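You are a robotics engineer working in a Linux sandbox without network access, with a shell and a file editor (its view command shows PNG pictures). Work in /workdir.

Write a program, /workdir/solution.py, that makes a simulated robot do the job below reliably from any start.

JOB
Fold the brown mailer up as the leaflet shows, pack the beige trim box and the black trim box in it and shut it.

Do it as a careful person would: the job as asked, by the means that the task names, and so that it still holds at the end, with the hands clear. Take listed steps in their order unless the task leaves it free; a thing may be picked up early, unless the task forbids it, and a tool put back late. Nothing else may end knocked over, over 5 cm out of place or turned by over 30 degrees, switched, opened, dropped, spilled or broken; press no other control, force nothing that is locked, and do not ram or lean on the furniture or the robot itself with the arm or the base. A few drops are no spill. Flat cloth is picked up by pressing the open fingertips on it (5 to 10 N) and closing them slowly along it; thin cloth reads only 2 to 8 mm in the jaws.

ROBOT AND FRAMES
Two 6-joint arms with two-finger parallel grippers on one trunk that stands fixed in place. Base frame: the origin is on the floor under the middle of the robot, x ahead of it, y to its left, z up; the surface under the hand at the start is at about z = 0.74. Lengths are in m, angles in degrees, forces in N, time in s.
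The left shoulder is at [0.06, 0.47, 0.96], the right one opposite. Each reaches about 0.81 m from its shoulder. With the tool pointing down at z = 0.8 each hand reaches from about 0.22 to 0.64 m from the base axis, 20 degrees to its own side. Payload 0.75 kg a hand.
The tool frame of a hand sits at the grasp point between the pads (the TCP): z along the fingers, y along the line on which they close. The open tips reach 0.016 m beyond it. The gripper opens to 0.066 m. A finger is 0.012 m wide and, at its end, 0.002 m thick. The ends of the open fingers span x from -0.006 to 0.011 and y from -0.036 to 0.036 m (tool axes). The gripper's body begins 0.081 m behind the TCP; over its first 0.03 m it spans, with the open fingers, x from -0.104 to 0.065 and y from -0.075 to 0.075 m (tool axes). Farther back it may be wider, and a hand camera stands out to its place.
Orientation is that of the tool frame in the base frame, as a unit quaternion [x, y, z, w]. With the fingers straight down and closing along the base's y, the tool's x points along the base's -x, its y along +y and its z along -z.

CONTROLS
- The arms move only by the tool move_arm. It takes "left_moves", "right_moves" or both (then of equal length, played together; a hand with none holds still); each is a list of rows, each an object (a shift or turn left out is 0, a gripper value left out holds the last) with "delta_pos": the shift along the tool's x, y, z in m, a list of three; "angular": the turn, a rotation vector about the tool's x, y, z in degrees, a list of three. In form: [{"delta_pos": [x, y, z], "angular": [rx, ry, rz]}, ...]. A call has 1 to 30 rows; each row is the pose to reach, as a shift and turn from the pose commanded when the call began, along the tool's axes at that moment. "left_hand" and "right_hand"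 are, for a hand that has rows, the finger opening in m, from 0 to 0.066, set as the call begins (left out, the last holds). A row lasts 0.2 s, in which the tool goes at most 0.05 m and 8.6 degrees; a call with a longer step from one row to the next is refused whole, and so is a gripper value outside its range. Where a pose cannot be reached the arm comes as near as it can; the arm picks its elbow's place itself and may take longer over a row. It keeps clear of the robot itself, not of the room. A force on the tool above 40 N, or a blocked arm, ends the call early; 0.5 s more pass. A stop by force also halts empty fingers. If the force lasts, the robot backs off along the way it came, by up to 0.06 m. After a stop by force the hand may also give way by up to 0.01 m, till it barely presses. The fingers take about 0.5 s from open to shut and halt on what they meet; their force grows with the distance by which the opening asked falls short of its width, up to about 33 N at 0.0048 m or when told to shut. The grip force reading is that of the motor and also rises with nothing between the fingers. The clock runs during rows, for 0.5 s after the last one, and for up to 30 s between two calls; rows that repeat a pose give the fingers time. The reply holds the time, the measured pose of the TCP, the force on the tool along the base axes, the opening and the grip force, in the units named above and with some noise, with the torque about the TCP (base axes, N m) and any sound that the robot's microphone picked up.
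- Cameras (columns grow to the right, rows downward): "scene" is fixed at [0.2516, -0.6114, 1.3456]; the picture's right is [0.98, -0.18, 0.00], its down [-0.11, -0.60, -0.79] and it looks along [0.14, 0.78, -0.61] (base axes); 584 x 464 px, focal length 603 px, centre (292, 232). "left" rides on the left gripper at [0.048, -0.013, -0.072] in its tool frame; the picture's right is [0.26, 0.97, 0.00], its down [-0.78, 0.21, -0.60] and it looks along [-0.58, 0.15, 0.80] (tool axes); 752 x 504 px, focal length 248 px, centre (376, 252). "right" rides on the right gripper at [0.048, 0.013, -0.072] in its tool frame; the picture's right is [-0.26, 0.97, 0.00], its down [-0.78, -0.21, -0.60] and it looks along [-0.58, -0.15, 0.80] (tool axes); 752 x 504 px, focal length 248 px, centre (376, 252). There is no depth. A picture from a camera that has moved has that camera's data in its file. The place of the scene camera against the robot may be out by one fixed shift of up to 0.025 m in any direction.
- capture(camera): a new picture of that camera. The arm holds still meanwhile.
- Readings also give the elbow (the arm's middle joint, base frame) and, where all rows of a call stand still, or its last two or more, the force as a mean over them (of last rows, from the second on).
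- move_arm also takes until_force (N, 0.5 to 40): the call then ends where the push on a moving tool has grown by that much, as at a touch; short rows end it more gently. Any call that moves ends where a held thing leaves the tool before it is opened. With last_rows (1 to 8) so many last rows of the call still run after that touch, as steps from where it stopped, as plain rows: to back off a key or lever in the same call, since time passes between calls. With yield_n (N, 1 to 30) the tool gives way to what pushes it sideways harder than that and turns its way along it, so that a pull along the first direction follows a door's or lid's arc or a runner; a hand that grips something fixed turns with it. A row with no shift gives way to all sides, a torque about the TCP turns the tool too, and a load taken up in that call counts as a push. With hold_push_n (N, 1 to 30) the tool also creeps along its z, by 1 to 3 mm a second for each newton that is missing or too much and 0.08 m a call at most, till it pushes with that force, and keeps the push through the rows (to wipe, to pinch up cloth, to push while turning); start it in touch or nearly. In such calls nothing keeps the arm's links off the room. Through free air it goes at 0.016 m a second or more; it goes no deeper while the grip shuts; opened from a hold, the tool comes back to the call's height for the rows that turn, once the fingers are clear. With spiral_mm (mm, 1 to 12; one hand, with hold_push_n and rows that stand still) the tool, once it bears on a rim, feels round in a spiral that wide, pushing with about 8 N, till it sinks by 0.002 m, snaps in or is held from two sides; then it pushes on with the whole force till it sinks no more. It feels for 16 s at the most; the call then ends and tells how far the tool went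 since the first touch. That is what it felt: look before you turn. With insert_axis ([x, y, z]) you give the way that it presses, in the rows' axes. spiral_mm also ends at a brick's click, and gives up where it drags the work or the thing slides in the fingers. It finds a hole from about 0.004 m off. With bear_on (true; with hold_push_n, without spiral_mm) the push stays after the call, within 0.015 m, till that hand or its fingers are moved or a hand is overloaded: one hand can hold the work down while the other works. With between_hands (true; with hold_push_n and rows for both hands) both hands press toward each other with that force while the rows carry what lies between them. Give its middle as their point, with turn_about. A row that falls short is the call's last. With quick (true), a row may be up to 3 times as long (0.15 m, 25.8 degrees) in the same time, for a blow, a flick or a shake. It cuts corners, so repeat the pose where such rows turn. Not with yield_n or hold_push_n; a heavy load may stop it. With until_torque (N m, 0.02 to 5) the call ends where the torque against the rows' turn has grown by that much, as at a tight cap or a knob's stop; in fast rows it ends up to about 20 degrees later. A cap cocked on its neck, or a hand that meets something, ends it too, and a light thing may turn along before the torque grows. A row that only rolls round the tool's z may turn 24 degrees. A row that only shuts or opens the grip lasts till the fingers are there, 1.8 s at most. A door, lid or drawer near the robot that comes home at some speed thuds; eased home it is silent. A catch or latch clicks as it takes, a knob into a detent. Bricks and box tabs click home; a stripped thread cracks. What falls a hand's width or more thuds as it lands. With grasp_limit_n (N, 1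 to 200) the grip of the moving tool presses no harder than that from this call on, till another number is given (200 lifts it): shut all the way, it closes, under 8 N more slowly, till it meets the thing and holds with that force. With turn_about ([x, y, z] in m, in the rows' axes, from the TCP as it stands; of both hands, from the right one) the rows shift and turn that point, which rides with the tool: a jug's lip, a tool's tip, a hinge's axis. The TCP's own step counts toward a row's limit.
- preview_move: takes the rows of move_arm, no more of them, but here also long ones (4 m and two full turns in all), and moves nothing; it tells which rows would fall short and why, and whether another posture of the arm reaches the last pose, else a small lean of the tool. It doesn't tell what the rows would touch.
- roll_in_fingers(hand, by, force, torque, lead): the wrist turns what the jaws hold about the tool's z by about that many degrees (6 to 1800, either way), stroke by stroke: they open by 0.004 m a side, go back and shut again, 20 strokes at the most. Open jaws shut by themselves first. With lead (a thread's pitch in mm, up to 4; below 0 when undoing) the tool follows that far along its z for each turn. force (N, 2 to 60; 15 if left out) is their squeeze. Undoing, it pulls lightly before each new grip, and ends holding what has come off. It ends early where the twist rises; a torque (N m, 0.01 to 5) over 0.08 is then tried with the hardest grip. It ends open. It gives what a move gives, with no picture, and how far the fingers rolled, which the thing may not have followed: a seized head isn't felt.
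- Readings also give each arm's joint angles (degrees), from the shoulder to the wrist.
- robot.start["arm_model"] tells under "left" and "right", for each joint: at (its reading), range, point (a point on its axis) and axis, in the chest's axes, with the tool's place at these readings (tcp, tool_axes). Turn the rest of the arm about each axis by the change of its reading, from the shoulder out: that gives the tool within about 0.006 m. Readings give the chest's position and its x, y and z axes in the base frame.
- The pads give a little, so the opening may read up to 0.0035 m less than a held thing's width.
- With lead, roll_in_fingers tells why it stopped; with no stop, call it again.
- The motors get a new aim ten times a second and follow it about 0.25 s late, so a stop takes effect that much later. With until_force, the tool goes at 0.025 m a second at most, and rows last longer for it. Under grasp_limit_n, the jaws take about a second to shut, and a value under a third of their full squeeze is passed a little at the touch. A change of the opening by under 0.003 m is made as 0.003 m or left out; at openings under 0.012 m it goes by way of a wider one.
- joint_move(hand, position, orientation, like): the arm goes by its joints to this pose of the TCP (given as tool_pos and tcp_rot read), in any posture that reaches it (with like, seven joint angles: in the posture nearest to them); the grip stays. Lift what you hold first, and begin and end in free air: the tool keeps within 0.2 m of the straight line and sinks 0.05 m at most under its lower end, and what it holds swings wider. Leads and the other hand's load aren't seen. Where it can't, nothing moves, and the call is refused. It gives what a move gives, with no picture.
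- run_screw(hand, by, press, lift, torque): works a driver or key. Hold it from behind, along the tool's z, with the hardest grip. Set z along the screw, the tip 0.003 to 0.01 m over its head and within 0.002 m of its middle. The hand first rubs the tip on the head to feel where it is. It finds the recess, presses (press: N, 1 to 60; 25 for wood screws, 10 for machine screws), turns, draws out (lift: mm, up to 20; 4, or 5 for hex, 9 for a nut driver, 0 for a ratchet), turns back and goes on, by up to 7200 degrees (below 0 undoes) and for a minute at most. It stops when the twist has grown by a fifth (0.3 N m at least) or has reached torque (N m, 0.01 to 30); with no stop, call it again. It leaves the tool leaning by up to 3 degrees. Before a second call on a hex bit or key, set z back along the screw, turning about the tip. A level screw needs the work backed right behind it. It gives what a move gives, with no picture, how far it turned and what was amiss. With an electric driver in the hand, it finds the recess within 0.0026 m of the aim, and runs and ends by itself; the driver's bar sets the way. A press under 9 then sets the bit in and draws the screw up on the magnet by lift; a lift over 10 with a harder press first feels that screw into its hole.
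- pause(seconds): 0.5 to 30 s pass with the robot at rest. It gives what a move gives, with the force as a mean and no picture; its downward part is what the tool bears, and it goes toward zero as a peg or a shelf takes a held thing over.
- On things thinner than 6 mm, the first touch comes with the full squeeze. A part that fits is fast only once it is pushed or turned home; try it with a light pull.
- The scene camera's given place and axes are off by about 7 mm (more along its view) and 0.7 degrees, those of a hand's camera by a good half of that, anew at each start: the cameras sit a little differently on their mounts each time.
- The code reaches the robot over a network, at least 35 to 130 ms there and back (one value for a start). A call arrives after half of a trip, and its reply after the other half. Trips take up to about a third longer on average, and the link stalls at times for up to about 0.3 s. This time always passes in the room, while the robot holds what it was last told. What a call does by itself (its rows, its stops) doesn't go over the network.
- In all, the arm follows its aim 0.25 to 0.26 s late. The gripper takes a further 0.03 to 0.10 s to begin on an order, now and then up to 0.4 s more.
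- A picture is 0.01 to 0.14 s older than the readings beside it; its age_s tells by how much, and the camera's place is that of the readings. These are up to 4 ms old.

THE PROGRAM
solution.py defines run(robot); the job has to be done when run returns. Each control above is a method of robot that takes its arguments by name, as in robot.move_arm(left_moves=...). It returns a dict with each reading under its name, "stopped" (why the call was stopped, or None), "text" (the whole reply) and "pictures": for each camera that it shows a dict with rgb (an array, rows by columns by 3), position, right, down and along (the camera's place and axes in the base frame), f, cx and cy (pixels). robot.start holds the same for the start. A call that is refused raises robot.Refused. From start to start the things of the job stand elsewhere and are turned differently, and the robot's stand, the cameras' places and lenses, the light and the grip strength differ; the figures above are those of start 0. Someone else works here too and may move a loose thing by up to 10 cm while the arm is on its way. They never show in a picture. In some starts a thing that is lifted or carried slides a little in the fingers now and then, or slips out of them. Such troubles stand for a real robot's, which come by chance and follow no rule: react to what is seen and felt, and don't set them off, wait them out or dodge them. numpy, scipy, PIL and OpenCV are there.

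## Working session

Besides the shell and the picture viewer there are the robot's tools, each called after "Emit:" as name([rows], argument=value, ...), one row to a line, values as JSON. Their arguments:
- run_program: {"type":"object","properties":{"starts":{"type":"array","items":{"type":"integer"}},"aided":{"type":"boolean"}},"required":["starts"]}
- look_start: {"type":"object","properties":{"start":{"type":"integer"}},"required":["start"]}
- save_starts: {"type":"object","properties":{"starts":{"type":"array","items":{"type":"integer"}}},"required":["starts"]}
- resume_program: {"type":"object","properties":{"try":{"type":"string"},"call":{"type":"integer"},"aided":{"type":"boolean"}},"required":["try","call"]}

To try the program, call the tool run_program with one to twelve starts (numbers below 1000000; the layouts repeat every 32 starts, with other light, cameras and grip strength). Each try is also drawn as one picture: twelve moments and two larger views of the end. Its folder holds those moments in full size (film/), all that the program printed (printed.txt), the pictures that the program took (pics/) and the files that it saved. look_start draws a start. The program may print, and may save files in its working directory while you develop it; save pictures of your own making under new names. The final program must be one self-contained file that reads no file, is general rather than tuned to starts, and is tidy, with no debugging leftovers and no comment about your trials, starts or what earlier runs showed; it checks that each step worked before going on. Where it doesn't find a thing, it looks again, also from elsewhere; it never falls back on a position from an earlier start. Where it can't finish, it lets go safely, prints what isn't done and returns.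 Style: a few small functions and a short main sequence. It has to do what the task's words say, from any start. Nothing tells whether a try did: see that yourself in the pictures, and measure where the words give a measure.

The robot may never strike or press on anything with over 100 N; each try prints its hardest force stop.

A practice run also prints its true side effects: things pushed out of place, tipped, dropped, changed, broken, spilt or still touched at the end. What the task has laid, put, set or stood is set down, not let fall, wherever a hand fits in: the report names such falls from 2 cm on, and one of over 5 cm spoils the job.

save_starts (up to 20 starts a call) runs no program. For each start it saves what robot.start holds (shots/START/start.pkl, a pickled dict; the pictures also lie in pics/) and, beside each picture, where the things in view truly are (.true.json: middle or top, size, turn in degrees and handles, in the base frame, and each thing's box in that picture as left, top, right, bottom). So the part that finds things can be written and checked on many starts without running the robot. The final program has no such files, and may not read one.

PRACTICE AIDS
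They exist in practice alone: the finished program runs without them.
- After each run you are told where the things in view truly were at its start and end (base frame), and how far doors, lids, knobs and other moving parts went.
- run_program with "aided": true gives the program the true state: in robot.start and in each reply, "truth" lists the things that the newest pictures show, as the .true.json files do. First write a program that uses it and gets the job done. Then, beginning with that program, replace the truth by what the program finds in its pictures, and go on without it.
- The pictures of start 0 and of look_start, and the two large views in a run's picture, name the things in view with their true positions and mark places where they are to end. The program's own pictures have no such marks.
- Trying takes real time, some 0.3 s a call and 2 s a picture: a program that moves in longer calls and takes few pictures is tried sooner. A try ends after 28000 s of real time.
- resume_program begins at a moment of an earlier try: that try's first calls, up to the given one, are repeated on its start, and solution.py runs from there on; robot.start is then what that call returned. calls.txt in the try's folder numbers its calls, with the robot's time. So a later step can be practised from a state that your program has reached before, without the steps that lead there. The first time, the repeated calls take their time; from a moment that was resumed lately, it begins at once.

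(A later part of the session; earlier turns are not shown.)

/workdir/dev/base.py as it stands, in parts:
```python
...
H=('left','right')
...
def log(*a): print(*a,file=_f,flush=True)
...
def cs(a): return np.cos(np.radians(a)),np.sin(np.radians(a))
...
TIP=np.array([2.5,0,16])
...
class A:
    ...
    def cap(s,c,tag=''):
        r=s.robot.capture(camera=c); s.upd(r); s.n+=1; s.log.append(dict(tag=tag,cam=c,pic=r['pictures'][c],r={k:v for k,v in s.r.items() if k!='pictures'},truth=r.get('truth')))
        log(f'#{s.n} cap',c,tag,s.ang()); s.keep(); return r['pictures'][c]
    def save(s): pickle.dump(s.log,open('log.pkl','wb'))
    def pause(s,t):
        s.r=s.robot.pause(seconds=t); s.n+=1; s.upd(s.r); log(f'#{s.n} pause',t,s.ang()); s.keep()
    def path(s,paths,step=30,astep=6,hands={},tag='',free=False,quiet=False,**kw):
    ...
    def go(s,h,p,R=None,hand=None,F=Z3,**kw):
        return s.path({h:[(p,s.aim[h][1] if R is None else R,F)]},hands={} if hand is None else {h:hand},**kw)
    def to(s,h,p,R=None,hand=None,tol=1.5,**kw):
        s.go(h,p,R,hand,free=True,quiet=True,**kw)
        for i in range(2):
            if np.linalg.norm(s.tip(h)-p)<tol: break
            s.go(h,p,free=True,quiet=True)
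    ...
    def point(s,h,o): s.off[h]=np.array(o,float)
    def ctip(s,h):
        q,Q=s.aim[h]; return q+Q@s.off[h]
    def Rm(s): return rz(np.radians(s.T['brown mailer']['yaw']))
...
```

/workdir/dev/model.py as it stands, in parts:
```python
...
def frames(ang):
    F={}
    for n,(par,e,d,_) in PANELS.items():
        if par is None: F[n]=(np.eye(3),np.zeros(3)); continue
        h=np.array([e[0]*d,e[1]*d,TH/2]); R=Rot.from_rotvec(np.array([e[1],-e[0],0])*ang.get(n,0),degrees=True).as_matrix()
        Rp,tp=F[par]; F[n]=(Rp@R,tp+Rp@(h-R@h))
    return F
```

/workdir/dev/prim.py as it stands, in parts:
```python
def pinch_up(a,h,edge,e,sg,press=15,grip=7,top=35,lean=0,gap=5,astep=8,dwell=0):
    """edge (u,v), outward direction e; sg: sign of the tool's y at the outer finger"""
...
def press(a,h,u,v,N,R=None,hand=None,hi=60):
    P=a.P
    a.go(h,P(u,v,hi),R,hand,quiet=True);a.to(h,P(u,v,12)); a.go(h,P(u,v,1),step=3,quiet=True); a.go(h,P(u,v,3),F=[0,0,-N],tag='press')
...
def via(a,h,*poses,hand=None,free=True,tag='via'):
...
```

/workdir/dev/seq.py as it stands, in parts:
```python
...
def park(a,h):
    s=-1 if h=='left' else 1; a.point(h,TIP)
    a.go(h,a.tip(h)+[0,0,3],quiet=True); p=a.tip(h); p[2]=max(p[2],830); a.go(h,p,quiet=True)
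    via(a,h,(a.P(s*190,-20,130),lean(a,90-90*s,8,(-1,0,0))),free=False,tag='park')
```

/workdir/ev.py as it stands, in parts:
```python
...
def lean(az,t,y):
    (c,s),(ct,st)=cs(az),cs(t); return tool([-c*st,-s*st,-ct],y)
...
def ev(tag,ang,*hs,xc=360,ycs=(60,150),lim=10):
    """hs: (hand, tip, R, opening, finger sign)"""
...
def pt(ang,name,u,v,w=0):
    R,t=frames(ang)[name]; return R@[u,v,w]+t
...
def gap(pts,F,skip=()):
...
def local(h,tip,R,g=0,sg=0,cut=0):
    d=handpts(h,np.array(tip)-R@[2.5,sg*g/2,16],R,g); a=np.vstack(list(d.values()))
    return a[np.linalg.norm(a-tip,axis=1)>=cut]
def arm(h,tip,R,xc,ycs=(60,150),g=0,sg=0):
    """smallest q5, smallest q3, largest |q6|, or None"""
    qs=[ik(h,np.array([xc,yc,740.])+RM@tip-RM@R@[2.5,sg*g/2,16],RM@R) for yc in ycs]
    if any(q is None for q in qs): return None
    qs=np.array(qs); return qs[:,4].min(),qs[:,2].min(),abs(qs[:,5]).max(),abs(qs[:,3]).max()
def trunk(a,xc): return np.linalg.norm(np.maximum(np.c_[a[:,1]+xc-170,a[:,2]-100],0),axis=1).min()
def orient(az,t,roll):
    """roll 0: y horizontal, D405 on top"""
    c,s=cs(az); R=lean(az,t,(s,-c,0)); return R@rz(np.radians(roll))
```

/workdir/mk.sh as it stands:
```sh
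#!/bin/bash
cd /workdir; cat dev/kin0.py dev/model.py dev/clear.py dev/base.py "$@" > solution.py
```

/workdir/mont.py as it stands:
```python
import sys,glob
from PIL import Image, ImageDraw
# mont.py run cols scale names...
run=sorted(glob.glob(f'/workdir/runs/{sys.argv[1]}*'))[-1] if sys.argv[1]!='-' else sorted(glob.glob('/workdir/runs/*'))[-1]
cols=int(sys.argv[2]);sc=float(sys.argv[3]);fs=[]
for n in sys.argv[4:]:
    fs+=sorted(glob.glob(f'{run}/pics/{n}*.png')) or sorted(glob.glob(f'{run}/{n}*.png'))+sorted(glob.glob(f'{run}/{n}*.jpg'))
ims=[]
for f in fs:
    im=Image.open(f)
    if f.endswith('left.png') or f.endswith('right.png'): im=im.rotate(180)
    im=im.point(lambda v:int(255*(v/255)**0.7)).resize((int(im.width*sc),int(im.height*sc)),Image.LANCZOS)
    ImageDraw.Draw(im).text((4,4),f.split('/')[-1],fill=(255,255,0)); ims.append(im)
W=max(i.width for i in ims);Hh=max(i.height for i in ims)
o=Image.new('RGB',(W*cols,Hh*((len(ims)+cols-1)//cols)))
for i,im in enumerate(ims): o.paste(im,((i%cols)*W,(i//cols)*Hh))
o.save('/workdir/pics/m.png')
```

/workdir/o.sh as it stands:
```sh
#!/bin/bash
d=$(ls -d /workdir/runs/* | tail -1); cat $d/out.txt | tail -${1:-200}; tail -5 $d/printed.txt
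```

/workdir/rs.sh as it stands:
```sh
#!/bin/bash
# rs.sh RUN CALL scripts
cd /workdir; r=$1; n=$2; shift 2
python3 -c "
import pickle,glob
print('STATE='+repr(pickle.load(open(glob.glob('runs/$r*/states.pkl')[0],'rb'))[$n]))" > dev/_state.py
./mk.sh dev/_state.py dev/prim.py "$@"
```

```bash
cd /workdir; ./o.sh | cut -c1-220; python3 mont.py - 1 1.5 0
```

```text
#93 park l (-192 -20 130) e(-3 0 -0) F(0 -1 -4) W-0.2 front=79 back=42 fearL=4 bearL=20 fearR=-2 wingL=1 M=363,83,741/-102 | 
#94 via l (-133 2 52) e(-3 2 2) F(-1 0 4) W0.9 g0.0  | 
#95 via r (150 -0 50) e(0 -0 0) F(-1 0 3) W1.1 g0.0  | 
#98 press l (-128 1 4) e(2 1 2) F(-1 -1 7) W-0.4 M=363,84,742/-102 | 
#98 press r (152 -1 3) e(2 -1 1) F(6 -3 12) W1.1 q(-2 14 -21)  | l.f+/outerL:0 l.f-/outerL:-0 r.f+/outerR:1 r.f+/topR:-1 r.f-/outerR:1 r.f-/topR:-1
#99 drag l (-131 -24 4) e(0 1 2) F(2 7 3) W1.7 back=41 M=351,110,741/-91 | 
#99 drag r (146 5 3) e(-1 0 1) F(8 -5 10) W0.7  | l.f+/outerL:-0 l.f-/outerL:-0 r.f+/outerR:-1 r.f+/topR:0 r.f-/outerR:-0 r.f-/topR:-0
#100 up l (-131 -25 45) e(-0 -1 1) F(-0 0 -5) W-0.2 M=351,110,742/-91 | 
#100 up r (147 4 39) e(0 -0 -4) F(-0 2 -5) W0.7  | 
#103 park l (-191 -21 130) e(-1 -1 -0) F(1 -1 -5) W0.1  | 
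#106 park r (186 -26 127) e(-4 -6 -3) F(-1 -0 -4) W-0.8  | 
#107 via l (-163 192 105) e(5 -5 -3) F(1 -9 3) W-1.5 g0.0  | 
#108 via l (-160 218 88) e(5 -8 -5) F(1 -10 3) W-1.6 g0.0  | 
#109 via r (197 -6 46) e(-1 -1 1) F(-2 -0 3) W0.6 g0.0  | 
#113 press r (201 -5 1) e(3 -0 -2) F(2 -0 25) W1.2 M=351,111,742/-91 | 
#114 (42, -45, 190, 45, 70) l (-44 224 93) e(1 -1 -0) F(-2 -12 3) W-1.0  | 
#115 (60, -45, 190, 16, 68) l (-48 166 153) e(-3 3 -4) F(1 10 -4) W0.2 back=58 outerR=2 lid=1 M=351,111,745/-91 t2 | l.f+/tuck:2 l.f-/tuck:-1
#116 (90, -45, 190, 10, 60) l (-49 70 189) e(-3 6 -1) F(2 8 -4) W0.8 back=86 lid=5 M=351,110,749/-91 t4 | l.f+/tuck:-1 l.f-/tuck:-0
#117 (115, -35, 180, 5, 48) l (-37 -11 169) e(-3 7 4) F(2 8 -2) W2.0 back=110 bearR=-1 lid=8 M=351,111,745/-91 t2 | l.f+/tuck:0
#118 (135, -25, 160, 3, 40) l (-25 -50 122) e(-0 7 6) F(-0 2 4) W1.4 back=128 lid=9 M=351,111,743/-91 t1 | 
#119 (145, -22, 150, 2, 38) l (-22 -59 94) e(1 9 6) F(0 2 5) W1.9 back=135 lid=14 | l.f+/lid:1
#120 pause 2 back=137 outerR=0 bearR=-3 lid=12 M=351,111,742/-91
#121 back l (-173 139 170) e(-3 2 -2) F(-0 9 -3) W-0.1 back=72 bearL=8 bearR=-1 lid=1 | 
#126 park l (-191 -13 134) e(-1 7 4) F(1 7 -1) W1.3  | 
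#129 park r (189 -22 128) e(-1 -2 -2) F(6 -4 -0) W0.5  | 
#130 cap scene  topL=1 innerL=1Traceback (most recent call last):
  File "/workdir/mont.py", line 14, in <module>
    W=max(i.width for i in ims);Hh=max(i.height for i in ims)
ValueError: max() iterable argument is empty
```

View /workdir/pics/m.png

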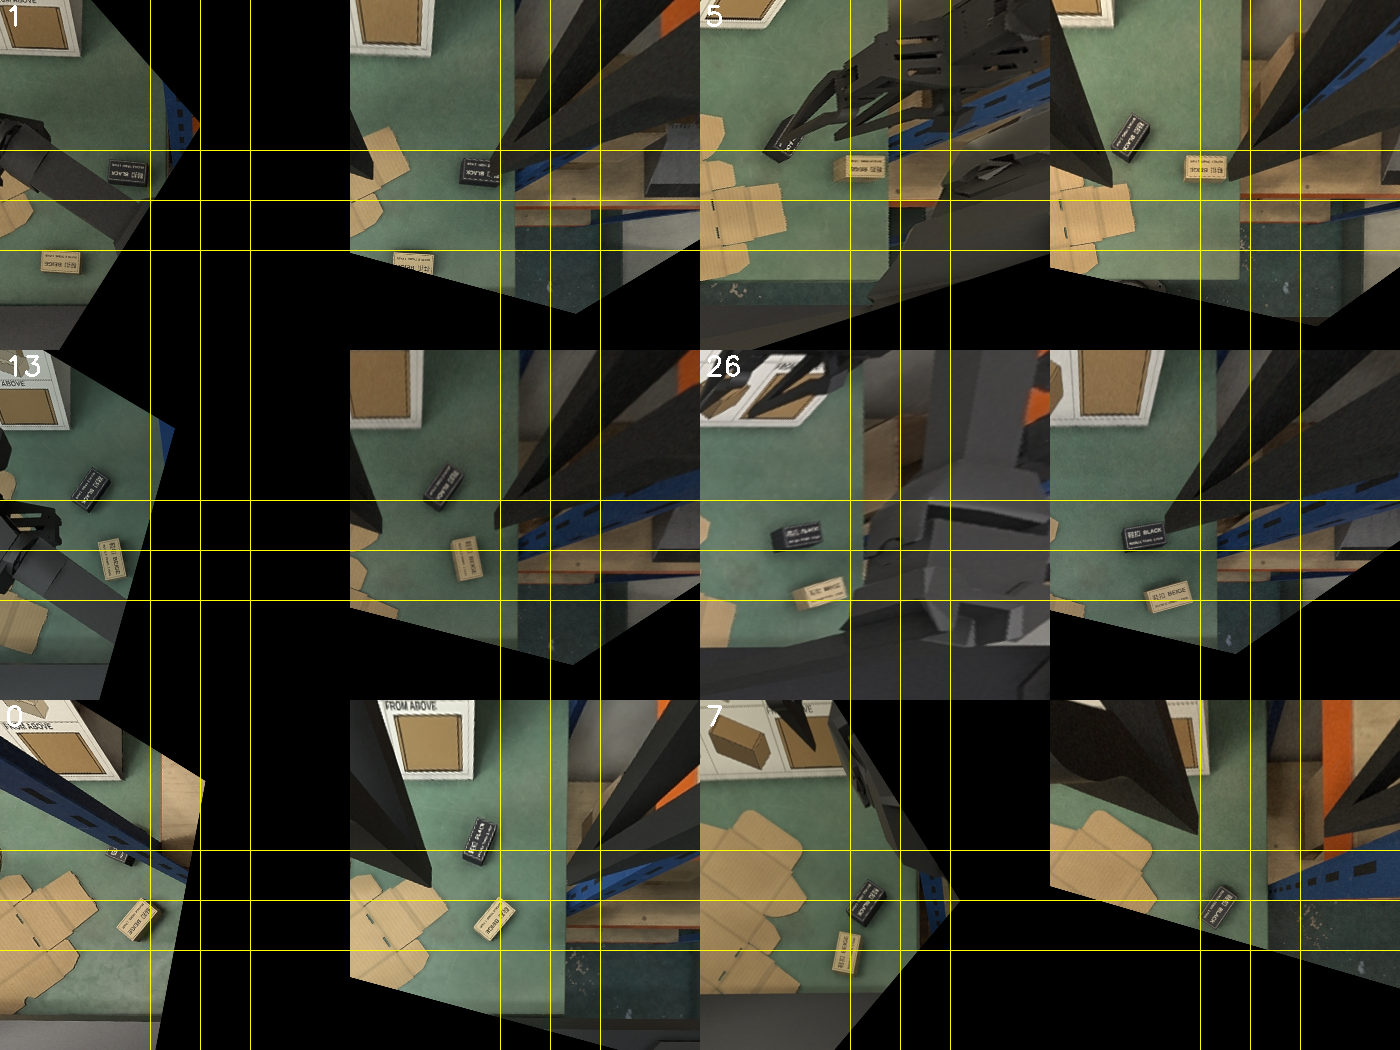

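```bash
cd /workdir; cat > t10.py <<'E'
from ev import *
for s,h,o in ((-1,'left','right'),(1,'right','left')):
  hold=(o,(-s*45,-12,2),lean(90+90*s,30,(0,s,0)),0,0)
  for e,n in ((1,'bear'),(-1,'fear')):
    n+='L' if s<0 else 'R'
    for ph,d,az,t in ((0,22,10,42),(45,6,0,42),(90,4,-12,42),(145,4,-25,42)):
        ang={'front':76,'back':76,n:ph}; tip=pt(ang,n,s*(85+36),e*(54.1+35),-d)
        A=90-90*s+s*e*az
        ev(f'{n} {ph}',ang,(h,tip,orient(A,t,0),0,0),hold,xc=360,lim=14)
E
python3 t10.py | sed 's/[lr].f[+-]\/base:-\?[01]//g' | cut -c1-250
```

```text
bearL 0      l:q3=99,58,51,-122 r:q3=87,39,29,-68 | l:q3=105,54,56,-131 r:q3=60,25,39,-48 | l.f-/bearL:9 r.rail/lid:12 r.rail/wingR:8  
bearL 45     l:q3=115,72,40,-126 r:q3=87,39,29,-68 | l:q3=121,67,46,-134 r:q3=60,25,39,-48 | l.f+/bearL:2 l.f-/bearL:-1 r.rail/lid:12 r.rail/wingR:8  
bearL 90     l:q3=121,89,29,-128 r:q3=87,39,29,-68 | l:q3=129,85,36,-137 r:q3=60,25,39,-48 | l.f+/bearL:-0 l.f-/bearL:-0 r.rail/lid:12 r.rail/wingR:8  
bearL 145    l:q3=119,109,18,-131 r:q3=87,39,29,-68 | l:q3=130,107,26,-140 r:q3=60,25,39,-48 | l.rail/wingL:0 l.f+/bearL:0 l.f-/bearL:1 r.rail/lid:12 r.rail/wingR:8  
fearL 0      l:q3=144,122,32,-160 r:q3=87,39,29,-68 | l:q3=152,107,38,-166 r:q3=60,25,39,-48 | l.rail/trunk:13 l.f+/fearL:9 r.rail/lid:12 r.rail/wingR:8  
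fearL 45     l:q3=132,89,35,-141 r:q3=87,39,29,-68 | l:q3=139,80,41,-148 r:q3=60,25,39,-48 | l.f+/fearL:-1 l.f-/fearL:2 r.rail/lid:12 r.rail/wingR:8  
fearL 90     l:q3=120,71,42,-131 r:q3=87,39,29,-68 | l:q3=128,66,47,-140 r:q3=60,25,39,-48 | l.f+/fearL:-0 l.f-/fearL:-0 r.rail/lid:12 r.rail/wingR:8  
fearL 145    l:q3=111,61,49,-128 r:q3=87,39,29,-68 | l:q3=121,58,52,-138 r:q3=60,25,39,-48 | l.rail/wingL:8 l.f+/fearL:1 l.f-/fearL:0 r.rail/lid:12 r.rail/wingR:8  
bearR 0      r:q3=83,57,47,-106 l:q3=111,59,26,-101 | r:q3=63,50,48,-89 l:q3=124,68,28,-121 | r.f+/bearR:9 l.rail/wingL:8 l.rail/lid:12   up:13
bearR 45     r:q3=99,68,34,-107 l:q3=111,59,26,-101 | r:q3=80,57,33,-87 l:q3=124,68,28,-121 | r.f+/bearR:-1 r.f-/bearR:2 l.rail/wingL:8 l.rail/lid:12   up:50
bearR 90     r:q3=103,78,22,-103 l:q3=111,59,26,-101 | r:q3=83,53,21,-71 l:q3=124,68,28,-121 | r.f+/bearR:-0 r.f-/bearR:-0 l.rail/wingL:8 l.rail/lid:12  
bearR 145    r:q3=98,73,10,-83 l:q3=111,59,26,-101 | r:q3=75,20,15,-25 l:q3=124,68,28,-121 | r.rail/wingR:0 r.f+/bearR:1 r.f-/bearR:1 l.rail/wingL:8 l.rail/lid:12  
fearR 0      r:q3=125,125,20,-146 l:q3=111,59,26,-101 | r:q3=107,104,12,-118 l:q3=124,68,28,-121 | r.rail/trunk:13 r.f-/fearR:9 l.rail/wingL:8 l.rail/lid:12  
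fearR 45     r:q3=115,87,27,-122 l:q3=111,59,26,-101 | r:q3=97,72,24,-98 l:q3=124,68,28,-121 | r.f+/fearR:2 r.f-/fearR:-1 l.rail/wingL:8 l.rail/lid:12  
fearR 90     r:q3=102,68,37,-112 l:q3=111,59,26,-101 | r:q3=82,57,37,-92 l:q3=124,68,28,-121 | r.f+/fearR:-0 r.f-/fearR:-0 l.rail/wingL:8 l.rail/lid:12  
fearR 145    r:q3=89,58,47,-109 l:q3=111,59,26,-101 | r:q3=65,50,50,-91 l:q3=124,68,28,-121 | r.rail/wingR:8 r.f+/fearR:0 r.f-/fearR:1 l.rail/wingL:8 l.rail/lid:12  
```

```bash
cd /workdir; cat > plan.py <<'E'
from ev import *
import itertools
_C={}
def body(h,g,sg,cut):
    k=(h,g,sg,cut)
    if k not in _C: a=local(h,np.zeros(3),np.eye(3),g,sg,cut); _C[k]=a[np.random.RandomState(0).rand(len(a))<0.25]
    return _C[k]
def score(h,tip,R,F,xc,g=0,sg=0,cut=45,n=None,other=None,skip=(),want=18,nmin=0.1):
    q=arm(h,tip,R,xc,g=g,sg=sg)
    if q is None: return 1e3,'unreach'
    a=body(h,g,sg,cut)@R.T+tip; gp=gap(a,F,skip); tb=a[:,2].min(); tr=trunk(a,xc)
    d=np.hypot(np.maximum(380-xc-a[:,1],0),np.maximum(395-a[:,0],0)).min() if h=='right' else 99
    w=tip-R[:,2]*235; d=min(d,np.hypot(max(380-xc-w[1],0),max(395-w[0],0))-40) if h=='right' else 99
    o=other.query(a,distance_upper_bound=60)[0].min() if other is not None else 99
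    nn=-R[:,2]@n if n is not None else 1
    P=lambda x,k=1:(max(x,0)*k)**2
    c=P(want-gp[0])+P(12-tb)+P(35-tr,.7)+P(50-d,.4)+P(40-o,.6)+P(25-q[0],.8)+P(35-q[1],.5)+P(q[2]-150,.7)+P(q[3]-140,.5)+P(nmin-nn,30)
    return c,f'{gp[1]}:{gp[0]:.0f} tb{tb:.0f} tr{tr:.0f} up{d:.0f} o{min(o,99):.0f} n{nn:.2f} q5={q[0]:.0f} q3={q[1]:.0f} q6={q[2]:.0f} q4={q[3]:.0f}'
def dp(h,keys,xc,azs,ts,rolls,smooth=.02,**kw):
    G=list(itertools.product(azs,ts,rolls)); Rs=[orient(*x) for x in G]; Q=Rot.from_matrix(np.array(Rs)).as_quat()
    T=smooth*np.degrees(2*np.arccos(np.clip(abs(Q@Q.T),0,1)))**2; acc=0; back=[]; info=[]
    for tip,ang,k in keys:
        F=frames(ang); r=[score(h,np.array(tip,float),R,F,xc,**{**kw,**k}) for R in Rs]; c=np.array([x[0] for x in r]); info.append(r)
        if back==[]: acc=c; back.append(None)
        else: M=acc[:,None]+T; back.append(M.argmin(0)); acc=c+M.min(0)
    i=acc.argmin(); tot=acc[i]; out=[]
    for b,r,k in zip(back[::-1],info[::-1],keys[::-1]):
        out.append(f'  {np.round(k[0])} {G[i]} {r[i][0]:.0f} {r[i][1]}'); i=b[i] if b is not None else i
    print('cost %.0f'%tot); print('\n'.join(out[::-1]))
def tree(h,tip,R,g=0,sg=0): return cKDTree(local(h,np.array(tip,float),R,g,sg))
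E
cat > t10.py <<'E'
from plan import *
for s,h,o in ((-1,'left','right'),(1,'right','left')):
  T=tree(o,(-s*45,-12,2),lean(90+90*s,30,(0,s,0)))
  for e,n in ((1,'bear'),(-1,'fear')):
    n+='L' if s<0 else 'R'; keys=[]
    for ph,d in ((0,22),(45,6),(95,4),(145,4)):
        ang={'front':76,'back':78,n:ph}; keys.append((pt(ang,n,s*(85+36),e*(54.1+35),-d),ang,dict(n=-frames(ang)[n][0][:,2],nmin=-.1 if ph==0 else .15,cut=60 if ph==0 else 45)))
    print(n); dp(h,keys,360,[90-90*s+x for x in range(-45,46,15)],(20,30,40,50),range(-180,180,30),other=T,skip=(n,))
E
time python3 t10.py
```

```text
bearL
cost 6
  [-121.   84.   31.] (180, 50, -90) 1 wingL:21 tb35 tr210 up99 o99 n-0.13 q5=49 q3=106 q6=49 q4=77
  [-116.   42.   40.] (180, 50, -90) 0 wingL:23 tb44 tr167 up99 o99 n0.45 q5=46 q3=116 q6=55 q4=83
  [-87.  26.  43.] (180, 50, -90) 0 wingL:21 tb47 tr152 up99 o99 n0.77 q5=44 q3=117 q6=55 q4=87
  [-59.  37.  41.] (195, 50, -90) 0 wingL:19 tb45 tr146 up99 o99 n0.69 q5=33 q3=119 q6=60 q4=110
fearL
cost 7
  [-121.  -85.   30.] (180, 50, -60) 3 front:63 tb35 tr36 up99 o99 n-0.16 q5=45 q3=141 q6=110 q4=110
  [-116.  -43.   40.] (180, 40, -60) 0 wingL:40 tb56 tr79 up99 o99 n0.32 q5=33 q3=131 q6=85 q4=85
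  [-87. -27.  44.] (180, 30, -60) 0 wingL:19 tb67 tr98 up99 o99 n0.52 q5=28 q3=121 q6=57 q4=59
  [-59. -38.  41.] (180, 30, -60) 1 front:17 tb65 tr86 up99 o52 n0.46 q5=26 q3=118 q6=55 q4=62
bearR
cost 33
  [121.  84.  31.] (0, 50, 120) 1 wingR:20 tb34 tr214 up54 o99 n-0.13 q5=38 q3=76 q6=16 q4=79
  [116.  42.  40.] (0, 50, 120) 0 wingR:22 tb43 tr171 up59 o99 n0.45 q5=34 q3=85 q6=11 q4=86
  [87. 26. 43.] (-30, 20, 90) 0 wingR:19 tb73 tr141 up189 o58 n0.33 q5=35 q3=60 q6=88 q4=5
  [59. 37. 41.] (-45, 30, 90) 3 wingR:21 tb65 tr124 up191 o45 n0.63 q5=23 q3=61 q6=115 q4=15
fearR
cost 11
  [121. -85.  30.] (0, 50, 60) 3 front:64 tb32 tr38 up101 o99 n-0.16 q5=27 q3=108 q6=93 q4=118
  [116. -43.  40.] (0, 50, 60) 0 wingR:56 tb42 tr80 up78 o99 n0.43 q5=28 q3=101 q6=81 q4=105
  [ 87. -27.  44.] (0, 50, 60) 0 wingR:23 tb46 tr96 up96 o99 n0.78 q5=27 q3=92 q6=73 q4=99
  [ 59. -38.  41.] (0, 30, 60) 0 front:18 tb66 tr88 up187 o56 n0.46 q5=29 q3=71 q6=13 q4=38
real	0m5.679s
user	0m6.150s
sys	0m0.102s
```

```bash
cd /workdir; cat >> dev/seq.py <<'E'
def on(a,ang,n,u,v,w):
    R,t=frames({**a.A,**ang})[n]; return a.P(*(R@[u,v,w]+t))
def ears(a,s,top=150):
    P,D=a.P,a.D; h,o=H[s>0],H[s<0]; az=90-90*s
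    hold(a,o,-s*45,-12,lean(a,180-az,30,(0,s,0)),20); a.point(h,TIP)
    for e,n in ((1,'bear'),(-1,'fear')):
        n+='LR'[s>0]
        def at(ph,d,r=36,b=35,N=0):
            R=orient(a,az-s*8*(ph>120),52,s*90) if e>0 else orient(a,az,50,s*60)
            return on(a,{n:ph},n,s*(85+r),e*(54.1+b),-d),R,a.Rm()@frames({**a.A,n:ph})[n][0][:,2]*N
        via(a,h,(P(s*180,e*60,90),at(0,0)[1]),at(0,22,70,40)[:2],hand=0); a.path({h:[at(0,22)]},tag='in')
        for k in (30,60,90,120,top): a.path({h:[at(k-15,5,N=2),at(k,4,N=2)]},tag=f'{n} {k}')
        a.pause(1)
        a.path({h:[at(k,5) for k in (120,90,60)]+[(P(s*165,e*30,75),at(0,0)[1])]},tag='out')
    park(a,h); park(a,o)
E
cat > dev/r.py <<'E'
def run(robot):
    a=A(robot); P,D=a.P,a.D
    ears(a,-1); ears(a,1); a.cap('scene'); a.save()
E
./rs.sh 040 130 dev/seq.py dev/r.py
```

```text
(no output)
```

Emit:
resume_program(try="040_start18", call=130, aided=true)

```text
start 18: the program ran to its end; ended at 374 s after 65 calls; force stops 0; side effects: none; picture: runs/041_start18/film.png
truly, at the start (base frame, m): brown mailer middle [0.35, 0.003, 0.741], turned -99.0 degrees; trim box middle [0.355, -0.294, 0.75], turned -82.0 degrees; brown mailer inside top [0.354, 0.003, 0.743], turned -99.0 degrees; trim box middle [0.471, -0.305, 0.75], turned 148.0 degrees; brown mailer front wall middle [0.265, 0.017, 0.741], turned to 0.0 degrees (shut 90.0, open 0.0); brown mailer back wall middle [0.434, -0.01, 0.741], turned to -0.0 degrees (shut 90.0, open 0.0); brown mailer left outer wall middle [0.368, 0.122, 0.741], turned to -0.0 degrees (shut 90.0, open 0.0); brown mailer right outer wall middle [0.331, -0.115, 0.741], turned to -0.0 degrees (shut 90.0, open 0.0); brown mailer left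 front ear middle [0.283, 0.124, 0.741], turned to -0.0 degrees (shut 90.0, open 0.0); brown mailer left back ear middle [0.449, 0.098, 0.741], turned to 0.0 degrees (shut 90.0, open 0.0); brown mailer right front ear middle [0.25, -0.091, 0.741], turned to -0.0 degrees (shut 90.0, open 0.0); brown mailer right back ear middle [0.416, -0.117, 0.741], turned to 0.0 degrees (shut 90.0, open 0.0); brown mailer left wall top middle [0.373, 0.156, 0.741], turned to 0.0 degrees (shut 90.0, open 0.0); brown mailer right wall top middle [0.326, -0.15, 0.741], turned to 0.0 degrees (shut 90.0, open 0.0); brown mailer lid middle [0.517, -0.023, 0.741], turned to -0.0 degrees (shut 90.0, open 0.0); brown mailer left inner wall middle [0.379, 0.19, 0.741], turned to 0.0 degrees (shut 90.0, open 0.0)
truly, at the end (base frame, m): brown mailer middle [0.317, 0.11, 0.741], turned -82.0 degrees; trim box middle [0.355, -0.294, 0.75], turned -82.0 degrees; brown mailer inside top [0.321, 0.111, 0.743], turned -82.0 degrees; trim box middle [0.471, -0.305, 0.75], turned 148.0 degrees; brown mailer left inner wall middle [0.289, 0.298, 0.743], turned to 1.1 degrees (shut 90.0, open 0.0); brown mailer right inner wall middle [0.344, -0.077, 0.742], turned to 0.1 degrees (shut 90.0, open 0.0); brown mailer left front ear middle [0.255, 0.195, 0.779], turned to 70.1 degrees (shut 90.0, open 0.0); brown mailer left wall top middle [0.294, 0.264, 0.742], turned to 1.1 degrees (shut 90.0, open 0.0); brown mailer right wall top middle [0.339, -0.043, 0.742], turned to -0.1 degrees (shut 90.0, open 0.0); brown mailer right front ear middle [0.283, 0.017, 0.779], turned to 82.7 degrees (shut 90.0, open 0.0); brown mailer left back ear middle [0.355, 0.212, 0.779], turned to 67.1 degrees (shut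 90.0, open 0.0); brown mailer left outer wall middle [0.299, 0.229, 0.742], turned to 0.0 degrees (shut 90.0, open 0.0); brown mailer right outer wall middle [0.334, -0.008, 0.742], turned to 0.0 degrees (shut 90.0, open 0.0); brown mailer right back ear middle [0.382, 0.028, 0.779], turned to 75.9 degrees (shut 90.0, open 0.0); brown mailer right lid wing middle [0.451, 0.029, 0.836], turned to 0.0 degrees (shut 90.0, open 0.0); brown mailer left lid wing middle [0.421, 0.227, 0.836], turned to -0.7 degrees (shut 90.0, open 0.0)
truly, parts that move: brown mailer front wall turns from 90 (shut) to 0 (open) degrees: 0 at the start, 0 to 90.6 on the way, 62.5 at the end; brown mailer back wall turns from 90 (shut) to 0 (open) degrees: -0 at the start, -0 to 136.7 on the way, 54.8 at the end; brown mailer left outer wall turns from 90 (shut) to 0 (open) degrees: -0 at the start, -0 to 0.1 on the way, 0 at the end; brown mailer right outer wall turns from 90 (shut) to 0 (open) degrees: -0 at the start, -0.2 to 2.2 on the way, 0 at the end; brown mailer left front ear turns from 90 (shut) to 0 (open) degrees: -0 at the start, -0 to 144.1 on the way, 70.1 at the end; brown mailer left back ear turns from 90 (shut) to 0 (open) degrees: 0 at the start, 0 to 137.5 on the way, 67.1 at the end; brown mailer right front ear turns from 90 (shut) to 0 (open) degrees: -0 at the start, -2.3 to 151.8 on the way, 82.7 at the end; brown mailer right back ear turns from 90 (shut) to 0 (open) degrees: 0 at the start, -2.7 to 140.8 on the way, 75.9 at the end
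```

```bash
cd /workdir; ./o.sh | cut -c1-220; ls runs/041*/pics
```

```text
#131 via r (46 -11 42) e(1 1 -3) F(7 -4 4) W0.9 g0.0 front=78 back=72 fearL=4 bearL=8 fearR=-2 bearR=-1 topL=1 lid=1 innerL=1 wingL=1 M=351,111,742/-91 | 
#137 press r (44 -12 2) e(-1 0 -0) F(-7 4 18) W0.9 M=351,111,741/-91 | 
#138 via l (-156 93 34) e(-1 5 2) F(-1 -6 3) W-0.0 g0.0  | 
#139 in l (-121 87 28) e(0 0 1) F(-2 -5 4) W-0.4  | 
#140 bearL 30 l (-117 49 39) e(2 -3 0) F(0 8 -6) W0.5 back=75 bearL=36 | l.f+/bearL:1 l.f-/bearL:-1
#141 bearL 60 l (-107 34 44) e(0 -2 1) F(-1 8 -6) W1.9 back=78 bearL=59 | l.f+/bearL:0 l.f-/bearL:-0
#142 bearL 90 l (-89 26 46) e(1 -1 3) F(-1 5 -5) W0.7 back=77 bearL=85 | l.f+/bearL:-0 l.f-/bearL:-1
#143 bearL 120 l (-71 30 47) e(0 1 4) F(-3 -5 4) W0.3 back=64 bearL=111 | l.f+/bearL:-0 l.f-/bearL:-0
#144 bearL 150 l (-58 52 44) e(-2 2 2) F(-3 -6 4) W0.2 back=53 bearL=137 | l.f+/bearL:-0 l.f-/bearL:-0
#145 pause 1 
#146 out l (-164 29 74) e(1 -1 -1) F(1 6 -5) W-1.6 bearL=74 | 
#147 via l (-153 -84 38) e(2 1 2) F(-1 4 3) W-1.6 g0.0  | 
#148 in l (-121 -84 32) e(-0 0 1) F(-2 -4 4) W-0.9  | 
#149 fearL 30 l (-119 -48 38) e(0 -0 0) F(0 -5 -0) W-2.8 front=82 fearL=28 | l.f+/fearL:-1 l.f-/fearL:-0
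#150 fearL 60 l (-111 -30 40) e(-2 1 0) F(-2 -6 4) W0.6 front=91 fearL=52 M=351,110,741/-91 | l.f+/fearL:-0 l.f-/fearL:-1
#151 fearL 90 l (-91 -17 37) e(-1 0 1) F(-4 -4 3) W0.5 front=82 fearL=87 | l.f+/fearL:1 l.f-/fearL:-0
#152 fearL 120 l (-72 -27 39) e(-1 -2 -2) F(-2 -1 -1) W0.5 front=72 fearL=113 | l.f+/fearL:1 l.f-/fearL:-0
#153 fearL 150 l (-57 -44 40) e(-1 -1 -1) F(-0 4 1) W1.1 front=62 fearL=144 | l.f+/fearL:1 l.f-/fearL:1
#154 pause 1 
#155 out l (-165 -31 76) e(0 -1 1) F(0 -1 -5) W-2.1 fearL=78 | 
#158 park l (-192 -16 131) e(-2 4 1) F(-1 -0 -5) W2.2  | 
#161 park r (187 -24 132) e(-3 -4 2) F(-9 5 -3) W-0.3  | 
#162 via l (-51 -7 50) e(-3 6 2) F(-4 -3 4) W0.5 g0.0  | 
#163 via l (-48 -6 48) e(-3 6 2) F(-3 -2 4) W0.9 g0.0  | 
#169 press l (-46 9 5) e(-2 20 2) F(4 12 19) W6.2 front=79 back=55 fearL=70 bearL=70 M=324,110,741/-81 | 
#170 via r (154 101 28) e(-1 5 7) F(4 -8 4) W1.0 g0.0  | 
#171 in r (118 94 18) e(-3 0 1) F(5 -7 4) W0.6 M=323,110,741/-81 | r.f+/bearR:-0
#172 bearR 30 r (115 62 34) e(-3 -3 -4) F(-5 9 -6) W1.7 back=67 bearL=67 bearR=34 M=323,110,741/-82 | l.rail/wingL:-0 r.f+/bearR:0
#173 bearR 60 r (106 40 40) e(-2 -3 -5) F(-5 7 -5) W2.1 bearR=64 M=322,110,741/-82 | l.rail/wingL:-1 r.f+/bearR:2
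#174 bearR 90 r (88 31 44) e(-2 -4 -4) F(4 -3 2) W1.3 bearR=88 | l.rail/wingL:-0 r.f+/bearR:-0 r.f-/bearR:1
#175 bearR 120 r (71 38 47) e(-1 1 -0) F(6 -6 4) W1.2 back=62 bearR=115 lid=0 | r.f+/bearR:-0 r.f-/bearR:-0
#176 bearR 150 r (59 53 42) e(3 3 -1) F(7 -6 4) W0.8 back=54 bearR=140 | r.f+/bearR:-0 r.f-/bearR:-0
#177 pause 1 bearR=141
#178 out r (162 28 73) e(-3 -2 -2) F(-4 7 -5) W-0.5 bearR=76 | 
#179 via r (157 -82 35) e(2 2 -1) F(-1 2 3) W2.1 g0.0 wingL=-1 | 
#180 in r (121 -83 32) e(0 0 1) F(4 -3 3) W1.6  | 
#181 fearR 30 r (115 -49 40) e(-4 -1 2) F(5 -6 4) W-1.0 front=82 fearR=27 | r.f+/fearR:-0 r.f-/fearR:-1
#182 fearR 60 r (104 -34 42) e(-3 -3 1) F(6 -6 3) W0.4 fearR=58 | r.f+/fearR:-1 r.f-/fearR:-0
#183 fearR 90 r (89 -25 42) e(-1 -1 1) F(7 -5 4) W2.4 fearR=87 | r.f+/fearR:-0 r.f-/fearR:-0
#184 fearR 120 r (70 -30 41) e(-1 -4 -0) F(7 -5 4) W2.3 front=69 fearR=115 | r.f+/fearR:-0 r.f-/fearR:0
#185 fearR 150 r (53 -49 39) e(-4 -4 -3) F(-2 3 2) W1.9 front=59 fearR=152 | r.f+/fearR:0 r.f-/fearR:1
#186 pause 1 
#187 out r (162 -33 73) e(-3 -3 -2) F(-4 4 -6) W-0.2 front=62 fearR=83 | 
#190 park r (190 -24 127) e(0 -4 -3) F(-0 1 -4) W1.3 M=321,110,741/-82 | 
#193 park l (-178 -20 126) e(-3 -0 -1) F(4 3 -2) W0.3 back=55 M=317,110,741/-82 | 
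#194 park l (-191 -20 129) e(-1 0 -1) F(5 5 -2) W0.1  | 
#195 cap scene  
164_scene.json
164_scene.png
236_scene.json
236_scene.png
```

```bash
cd /workdir; cat >> dev/seq.py <<'E'
def over(a,h,u,v,R,N=20,hand=0):
    a.point(h,TIP); via(a,h,(a.P(u,v,110),R),hand=hand); press(a,h,u,v,N,hi=25)
def flap(a,s,v=-6,grip=15):
    P,D=a.P,a.D; h,o=H[s>0],H[s<0]; az=90-90*s; n='LR'[s>0]
    def R(t): return lean(a,az,t,(-1,0,0))
    via(a,h,(P(s*190,v,70),R(0)))
    pinch_up(a,h,(s*217.5,v),(s,0),-s,20,12,36,astep=8); log('set',a.A['inner'+n])
    a.point(h,TIP); via(a,h,(P(s*245,v,40),R(38)),hand=0)
    over(a,o,-s*45,-12,lean(a,180-az,30,(0,s,0)),22)
    a.to(h,P(s*232,v,6)); a.go(h,P(s*205,v,7),step=6,tag='in')
    for al,t in ((15,40),(30,42),(50,45),(70,48),(90,50)):
        c,sn=cs(al); a.go(h,P(s*(88+100*c+3*sn),v,100*sn),R(t),tag=f'al {al}')
    a.go(h,P(s*75,v,92),tag='bend')
    for u,w,t,g in ((64,88,45,42),(52,68,25,42),(50,42,8,42),(50,24,0,42),(62,24,0,30),(72,24,0,20)):
        a.point(h,[2.5,s*g/2,16]); a.go(h,P(s*u,v,w),R(t),hand=g,tag=f'roll {u} {w}')
    a.point(h,TIP); a.go(h,P(s*85,v,24),hand=0,grasp_limit_n=grip,tag='pinch'); a.pause(1); a.cap(h); a.cap(o)
    a.go(h,a.ctip(h),hand=0,grasp_limit_n=33,tag='pinch'); a.pause(1)
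    a.go(h,a.ctip(h),hand=25,tag='open'); a.go(h,P(s*85,v,100),tag='up')
E
cat > dev/r.py <<'E'
def run(robot):
    a=A(robot); P,D=a.P,a.D
    flap(a,-1); a.cap('scene'); a.save()
E
./rs.sh 041 161 dev/seq.py dev/r.py
```

```text
(no output)
```

Emit:
resume_program(try="041_start18", call=161, aided=true)

```text
start 18: the program ran to its end; ended at 372 s after 41 calls; force stops 0; side effects: ml box is still touched; ml box left inner is still touched; picture: runs/042_start18/film.png
truly, at the start (base frame, m): brown mailer middle [0.35, 0.003, 0.741], turned -99.0 degrees; trim box middle [0.355, -0.294, 0.75], turned -82.0 degrees; brown mailer inside top [0.354, 0.003, 0.743], turned -99.0 degrees; trim box middle [0.471, -0.305, 0.75], turned 148.0 degrees; brown mailer front wall middle [0.265, 0.017, 0.741], turned to 0.0 degrees (shut 90.0, open 0.0); brown mailer back wall middle [0.434, -0.01, 0.741], turned to -0.0 degrees (shut 90.0, open 0.0); brown mailer left outer wall middle [0.368, 0.122, 0.741], turned to -0.0 degrees (shut 90.0, open 0.0); brown mailer right outer wall middle [0.331, -0.115, 0.741], turned to -0.0 degrees (shut 90.0, open 0.0); brown mailer left front ear middle [0.283, 0.124, 0.741], turned to -0.0 degrees (shut 90.0, open 0.0); brown mailer left back ear middle [0.449, 0.098, 0.741], turned to 0.0 degrees (shut 90.0, open 0.0); brown mailer right front ear middle [0.25, -0.091, 0.741], turned to -0.0 degrees (shut 90.0, open 0.0); brown mailer right back ear middle [0.416, -0.117, 0.741], turned to 0.0 degrees (shut 90.0, open 0.0); brown mailer left wall top middle [0.373, 0.156, 0.741], turned to 0.0 degrees (shut 90.0, open 0.0); brown mailer right wall top middle [0.326, -0.15, 0.741], turned to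 0.0 degrees (shut 90.0, open 0.0); brown mailer lid middle [0.517, -0.023, 0.741], turned to -0.0 degrees (shut 90.0, open 0.0); brown mailer left inner wall middle [0.379, 0.19, 0.741], turned to 0.0 degrees (shut 90.0, open 0.0)
truly, at the end (base frame, m): brown mailer middle [0.355, 0.108, 0.741], turned -93.0 degrees; trim box middle [0.355, -0.294, 0.75], turned -82.0 degrees; brown mailer inside top [0.359, 0.108, 0.743], turned -93.0 degrees; trim box middle [0.471, -0.305, 0.75], turned 148.0 degrees; brown mailer left inner wall middle [0.36, 0.219, 0.822], turned to 67.6 degrees (shut 90.0, open 0.0); brown mailer right outer wall middle [0.349, -0.012, 0.742], turned to 0.0 degrees (shut 90.0, open 0.0); brown mailer front wall middle [0.287, 0.111, 0.769], turned to 63.2 degrees (shut 90.0, open 0.0); brown mailer left wall top middle [0.361, 0.236, 0.795], turned to 6.6 degrees (shut 90.0, open 0.0); brown mailer right front ear middle [0.281, 0.003, 0.768], turned to -2.3 degrees (shut 90.0, open 0.0); brown mailer left front ear middle [0.312, 0.2, 0.779], turned to 78.2 degrees (shut 90.0, open 0.0); brown mailer left outer wall middle [0.36, 0.215, 0.767], turned to 52.5 degrees (shut 90.0, open 0.0); brown mailer left back ear middle [0.411, 0.197, 0.779], turned to 74.2 degrees (shut 90.0, open 0.0); brown mailer back wall middle [0.426, 0.104, 0.768], turned to 56.5 degrees (shut 90.0, open 0.0); brown mailer right back ear middle [0.42, -0.004, 0.766], turned to -1.2 degrees (shut 90.0, open 0.0); brown mailer left lid wing middle [0.477, 0.202, 0.838], turned to 1.1 degrees (shut 90.0, open 0.0); brown mailer right inner wall middle [0.345, -0.081, 0.742], turned to 0.1 degrees (shut 90.0, open 0.0)
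truly, parts that move: brown mailer front wall turns from 90 (shut) to 0 (open) degrees: 0 at the start, 0 to 90.6 on the way, 63.2 at the end; brown mailer back wall turns from 90 (shut) to 0 (open) degrees: -0 at the start, -0 to 77.6 on the way, 56.5 at the end; brown mailer left outer wall turns from 90 (shut) to 0 (open) degrees: -0 at the start, -0 to 97.9 on the way, 52.5 at the end; brown mailer right outer wall turns from 90 (shut) to 0 (open) degrees: -0 at the start, -0 to -0 on the way, 0 at the end; brown mailer left front ear turns from 90 (shut) to 0 (open) degrees: -0 at the start, -0 to 144.1 on the way, 78.2 at the end; brown mailer left back ear turns from 90 (shut) to 0 (open) degrees: 0 at the start, 0 to 137.5 on the way, 74.2 at the end; brown mailer right front ear turns from 90 (shut) to 0 (open) degrees: -0 at the start, -2.3 to -0 on the way, -2.3 at the end; brown mailer right back ear turns from 90 (shut) to 0 (open) degrees: 0 at the start, -1.2 to 0 on the way, -1.2 at the end
```

```bash
cd /workdir; ./o.sh | cut -c1-220; ls runs/042*/pics
```

```text
#162 via l (-192 -3 71) e(-2 3 1) F(-3 -5 2) W1.1 front=62 back=53 fearL=78 bearL=74 fearR=-2 bearR=-1 topL=1 innerL=1 wingL=1 M=351,110,741/-91 | 
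#168 shut 20 12 36 5 8 l (-171 -5 2) e(1 0 -0) F(2 4 24) W-0.5 g61.2 topL=0 M=350,111,742/-91 | 
#169 up l (-158 -4 3) e(0 2 0) F(-6 -7 26) W0.2 g58.0 fearL=80 innerL=37 M=351,111,742/-91 | 
set 13.2
#172 via l (-240 -11 38) e(5 -5 -2) F(0 2 4) W-2.8 g0.0 fearL=78 innerL=13 M=351,110,742/-90 | 
#173 via r (42 -12 114) e(-3 0 4) F(10 -5 1) W1.1 g0.0  | 
#179 press r (46 -13 2) e(1 -1 -1) F(-4 3 26) W0.5 M=351,111,741/-90 | 
#181 in l (-214 -7 5) e(-8 3 -2) F(-8 2 -5) W6.1 M=352,110,741/-91 | l.f-/innerL:-0
#182 al 15 l (-206 -8 27) e(-18 8 1) F(-14 -7 3) W12.3 back=54 topL=3 innerL=33 M=355,107,741/-93 | l.f-/innerL:-0
#183 al 30 l (-178 -6 51) e(-2 0 1) F(-1 -2 -4) W0.4 outerL=7 topL=14 innerL=45 | l.f+/innerL:1 l.f-/innerL:-1
#184 al 50 l (-159 -4 77) e(-4 2 0) F(-1 0 -5) W2.5 outerL=26 topL=12 innerL=42 | l.f+/innerL:0 l.f-/innerL:-1
#185 al 70 l (-130 -7 95) e(-5 -1 1) F(-1 -0 -6) W2.5 outerL=49 topL=10 innerL=37 | l.f+/innerL:1 l.f-/innerL:-1
#186 al 90 l (-96 -6 102) e(-5 -0 2) F(-4 -5 3) W1.9 outerL=70 bearL=76 topL=9 innerL=35 | l.f+/innerL:-0 l.f-/innerL:-0
#187 bend l (-78 -5 96) e(-3 1 4) F(-3 -5 5) W0.7 outerL=80 fearL=84 bearL=83 topL=10 innerL=38 | l.f+/innerL:-1 l.f-/innerL:-1
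#188 roll 64 88 l (-66 -4 93) e(-2 2 5) F(-3 -6 3) W0.9 g42.3 outerL=90 fearL=89 bearL=90 topL=9 innerL=36 | l.f-/innerL:-1
#189 roll 52 68 l (-51 -3 75) e(1 3 7) F(-4 -6 5) W-0.6 g42.5 outerL=98 fearL=107 bearL=103 topL=16 innerL=55 | l.f-/innerL:-1
#190 roll 50 42 l (-45 1 54) e(5 7 11) F(-4 -5 9) W-0.1 g42.5 front=63 topL=15 innerL=95 | l.f-/innerL:-1 l.rail/r.d405:16
#191 roll 50 24 l (-41 4 50) e(9 10 26) F(-8 -11 24) W-0.7 g43.3 topL=16 innerL=96 | l.f+/outerL:1 l.f-/innerL:-1 l.rail/r.d405:1 l.f-/r.d405:26
#192 roll 62 24 l (-52 4 48) e(10 10 24) F(2 -1 18) W-1.9 g40.2 outerL=94 fearL=97 bearL=96 topL=11 innerL=107 | l.f+/outerL:-0 l.f-/innerL:-1 l.rail/r.d405:3
#193 roll 72 24 l (-62 4 46) e(10 10 22) F(2 2 15) W-2.1 g37.1 outerL=89 fearL=89 bearL=89 topL=13 innerL=114 | l.f+/outerL:1 l.f-/innerL:-1 l.rail/r.d405:7
#194 pinch l (-72 4 44) e(13 10 21) F(5 3 12) W-2.8 g36.6 topL=15 | l.f+/outerL:-0 l.f-/innerL:-1 l.rail/r.d405:9
#195 pause 1 back=55
#196 cap left  
#197 cap right  
#198 pinch l (-72 4 44) e(12 10 20) F(3 1 14) W-2.5 g33.7 topL=16 innerL=114 | l.f+/outerL:-1 l.f+/topL:2 l.f-/innerL:0 l.rail/r.d405:9
#199 pause 1 topL=18
#200 open l (-74 4 44) e(11 10 20) F(2 1 11) W-2.2 g31.4 back=56 | l.f+/outerL:-0 l.f+/topL:2 l.f-/innerL:-1 l.rail/r.d405:11
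#201 up l (-85 -1 102) e(-1 5 2) F(2 2 1) W-0.5 g26.1 stopped in row 3 (left hand): the held thing left the tool; the commanded pose is now the measured one outerL=52 fearL=78 bearL=74 topL=7 innerL=68 M=355,108,741/-93 
#202 cap scene  
239_left.json
239_left.png
240_right.json
240_right.png
245_scene.json
245_scene.png
```

```bash
cd /workdir; cat > t10.py <<'E'
from plan import *
def Rj(s,t,p,fl):
    R=lean(90-90*s,t,(-fl,0,0)); return Rot.from_rotvec([p,0,0],degrees=True).as_matrix()@R
W={'front':85,'back':85,'fearL':85,'bearL':85,'fearR':85,'bearR':85}
for s,h in ((-1,'left'),(1,'right')):
  n='LR'[s>0]; F=frames(W); skip=[k+n for k in ('outer','top','inner','fear','bear')]+['base']
  for fl in (1,-1):
    print(h,'A' if fl>0 else 'B')
    for tag,u,w,t,g,sg in (('pin0',172,0,0,66,1),('pin1',158,0,-36,58,1),('spat',215,4,30,66,-1),('spat2',150,100,30,66,-1),('k2',75,92,15,0,0),('k4',52,68,8,42,1),('k6',50,24,0,42,1),('end',85,24,0,9,0)):
        o=[]
        for p in ((0,10,20) if fl>0 else (0,8)):
            R=Rj(s,t,p,fl); c,txt=score(h,np.array([s*u,-8,w]),R,F,360,g=g,sg=sg*s*fl,skip=skip); x=txt.split(); o.append(f'p{p} {x[0]} {x[3] if s>0 else ""} {x[6]} {x[8]}')
        print(f'  {tag:6}',' | '.join(o))
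E
time python3 t10.py
```

```text
left A
  pin0   p0 wingL:50  q5=30 q6=35 | p10 wingL:50  q5=17 q6=53 | p20 front:48  q5=9 q6=107
  pin1   p0 lid:0  q5=65 q6=62 | p10 wingL:0  q5=60 q6=75 | p20 front:2  q5=57 q6=91
  spat   p0 wingL:92  q5=32 q6=44 | p10 front:79  q5=23 q6=68 | p20 front:77  q5=22 q6=101
  spat2  p0 tuck:87  q5=40 q6=13 | p10 tuck:92  q5=28 q6=23 | p20 front:89  q5=15 q6=40
  k2     p0 tuck:8  q5=42 q6=33 | p10 tuck:15  q5=29 q6=42 | p20 tuck:31  q5=17 q6=60
  k4     p0 tuck:0  q5=42 q6=41 | p10 tuck:0  q5=30 q6=52 | p20 tuck:18  q5=20 q6=72
  k6     p0 lid:0  q5=42 q6=49 | p10 lid:0  q5=32 q6=62 | p20 front:12  q5=25 q6=82
  end    p0 lid:0  q5=41 q6=48 | p10 lid:0  q5=30 q6=61 | p20 front:12  q5=23 q6=82
left B
  pin0   p0 front:65  q5=29 q6=158 | p8 front:58  q5=18 q6=147
  pin1   p0 wingL:6  q5=65 q6=118 | p8 front:10  q5=61 q6=108
  spat   p0 front:96  q5=31 q6=146 | p8 front:80  q5=24 q6=126
  spat2  p0 wingL:63  q5=39 q6=179 | p8 wingL:83  q5=29 q6=177
  k2     p0 wingL:26  q5=41 q6=160 | p8 wingL:39  q5=31 q6=156
  k4     p0 wingL:12  q5=41 q6=150 | p8 wingL:27  q5=32 q6=142
  k6     p0 lid:7  q5=41 q6=139 | p8 lid:22  q5=33 q6=128
  end    p0 wingL:7  q5=40 q6=141 | p8 wingL:22  q5=32 q6=129
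right A
  pin0   p0 wingR:50 up114 q5=45 q6=55 | p10 wingR:50 up115 q5=36 q6=66 | p20 front:49 up120 q5=30 q6=84Traceback (most recent call last):
  File "/workdir/t10.py", line 12, in <module>
    R=Rj(s,t,p,fl); c,txt=score(h,np.array([s*u,-8,w]),R,F,360,g=g,sg=sg*s*fl,skip=skip); x=txt.split(); o.append(f'p{p} {x[0]} {x[3] if s>0 else ""} {x[6]} {x[8]}')
                                                                                                                                 ~^^^
IndexError: list index out of range

real	0m0.586s
user	0m0.626s
sys	0m0.088s
```

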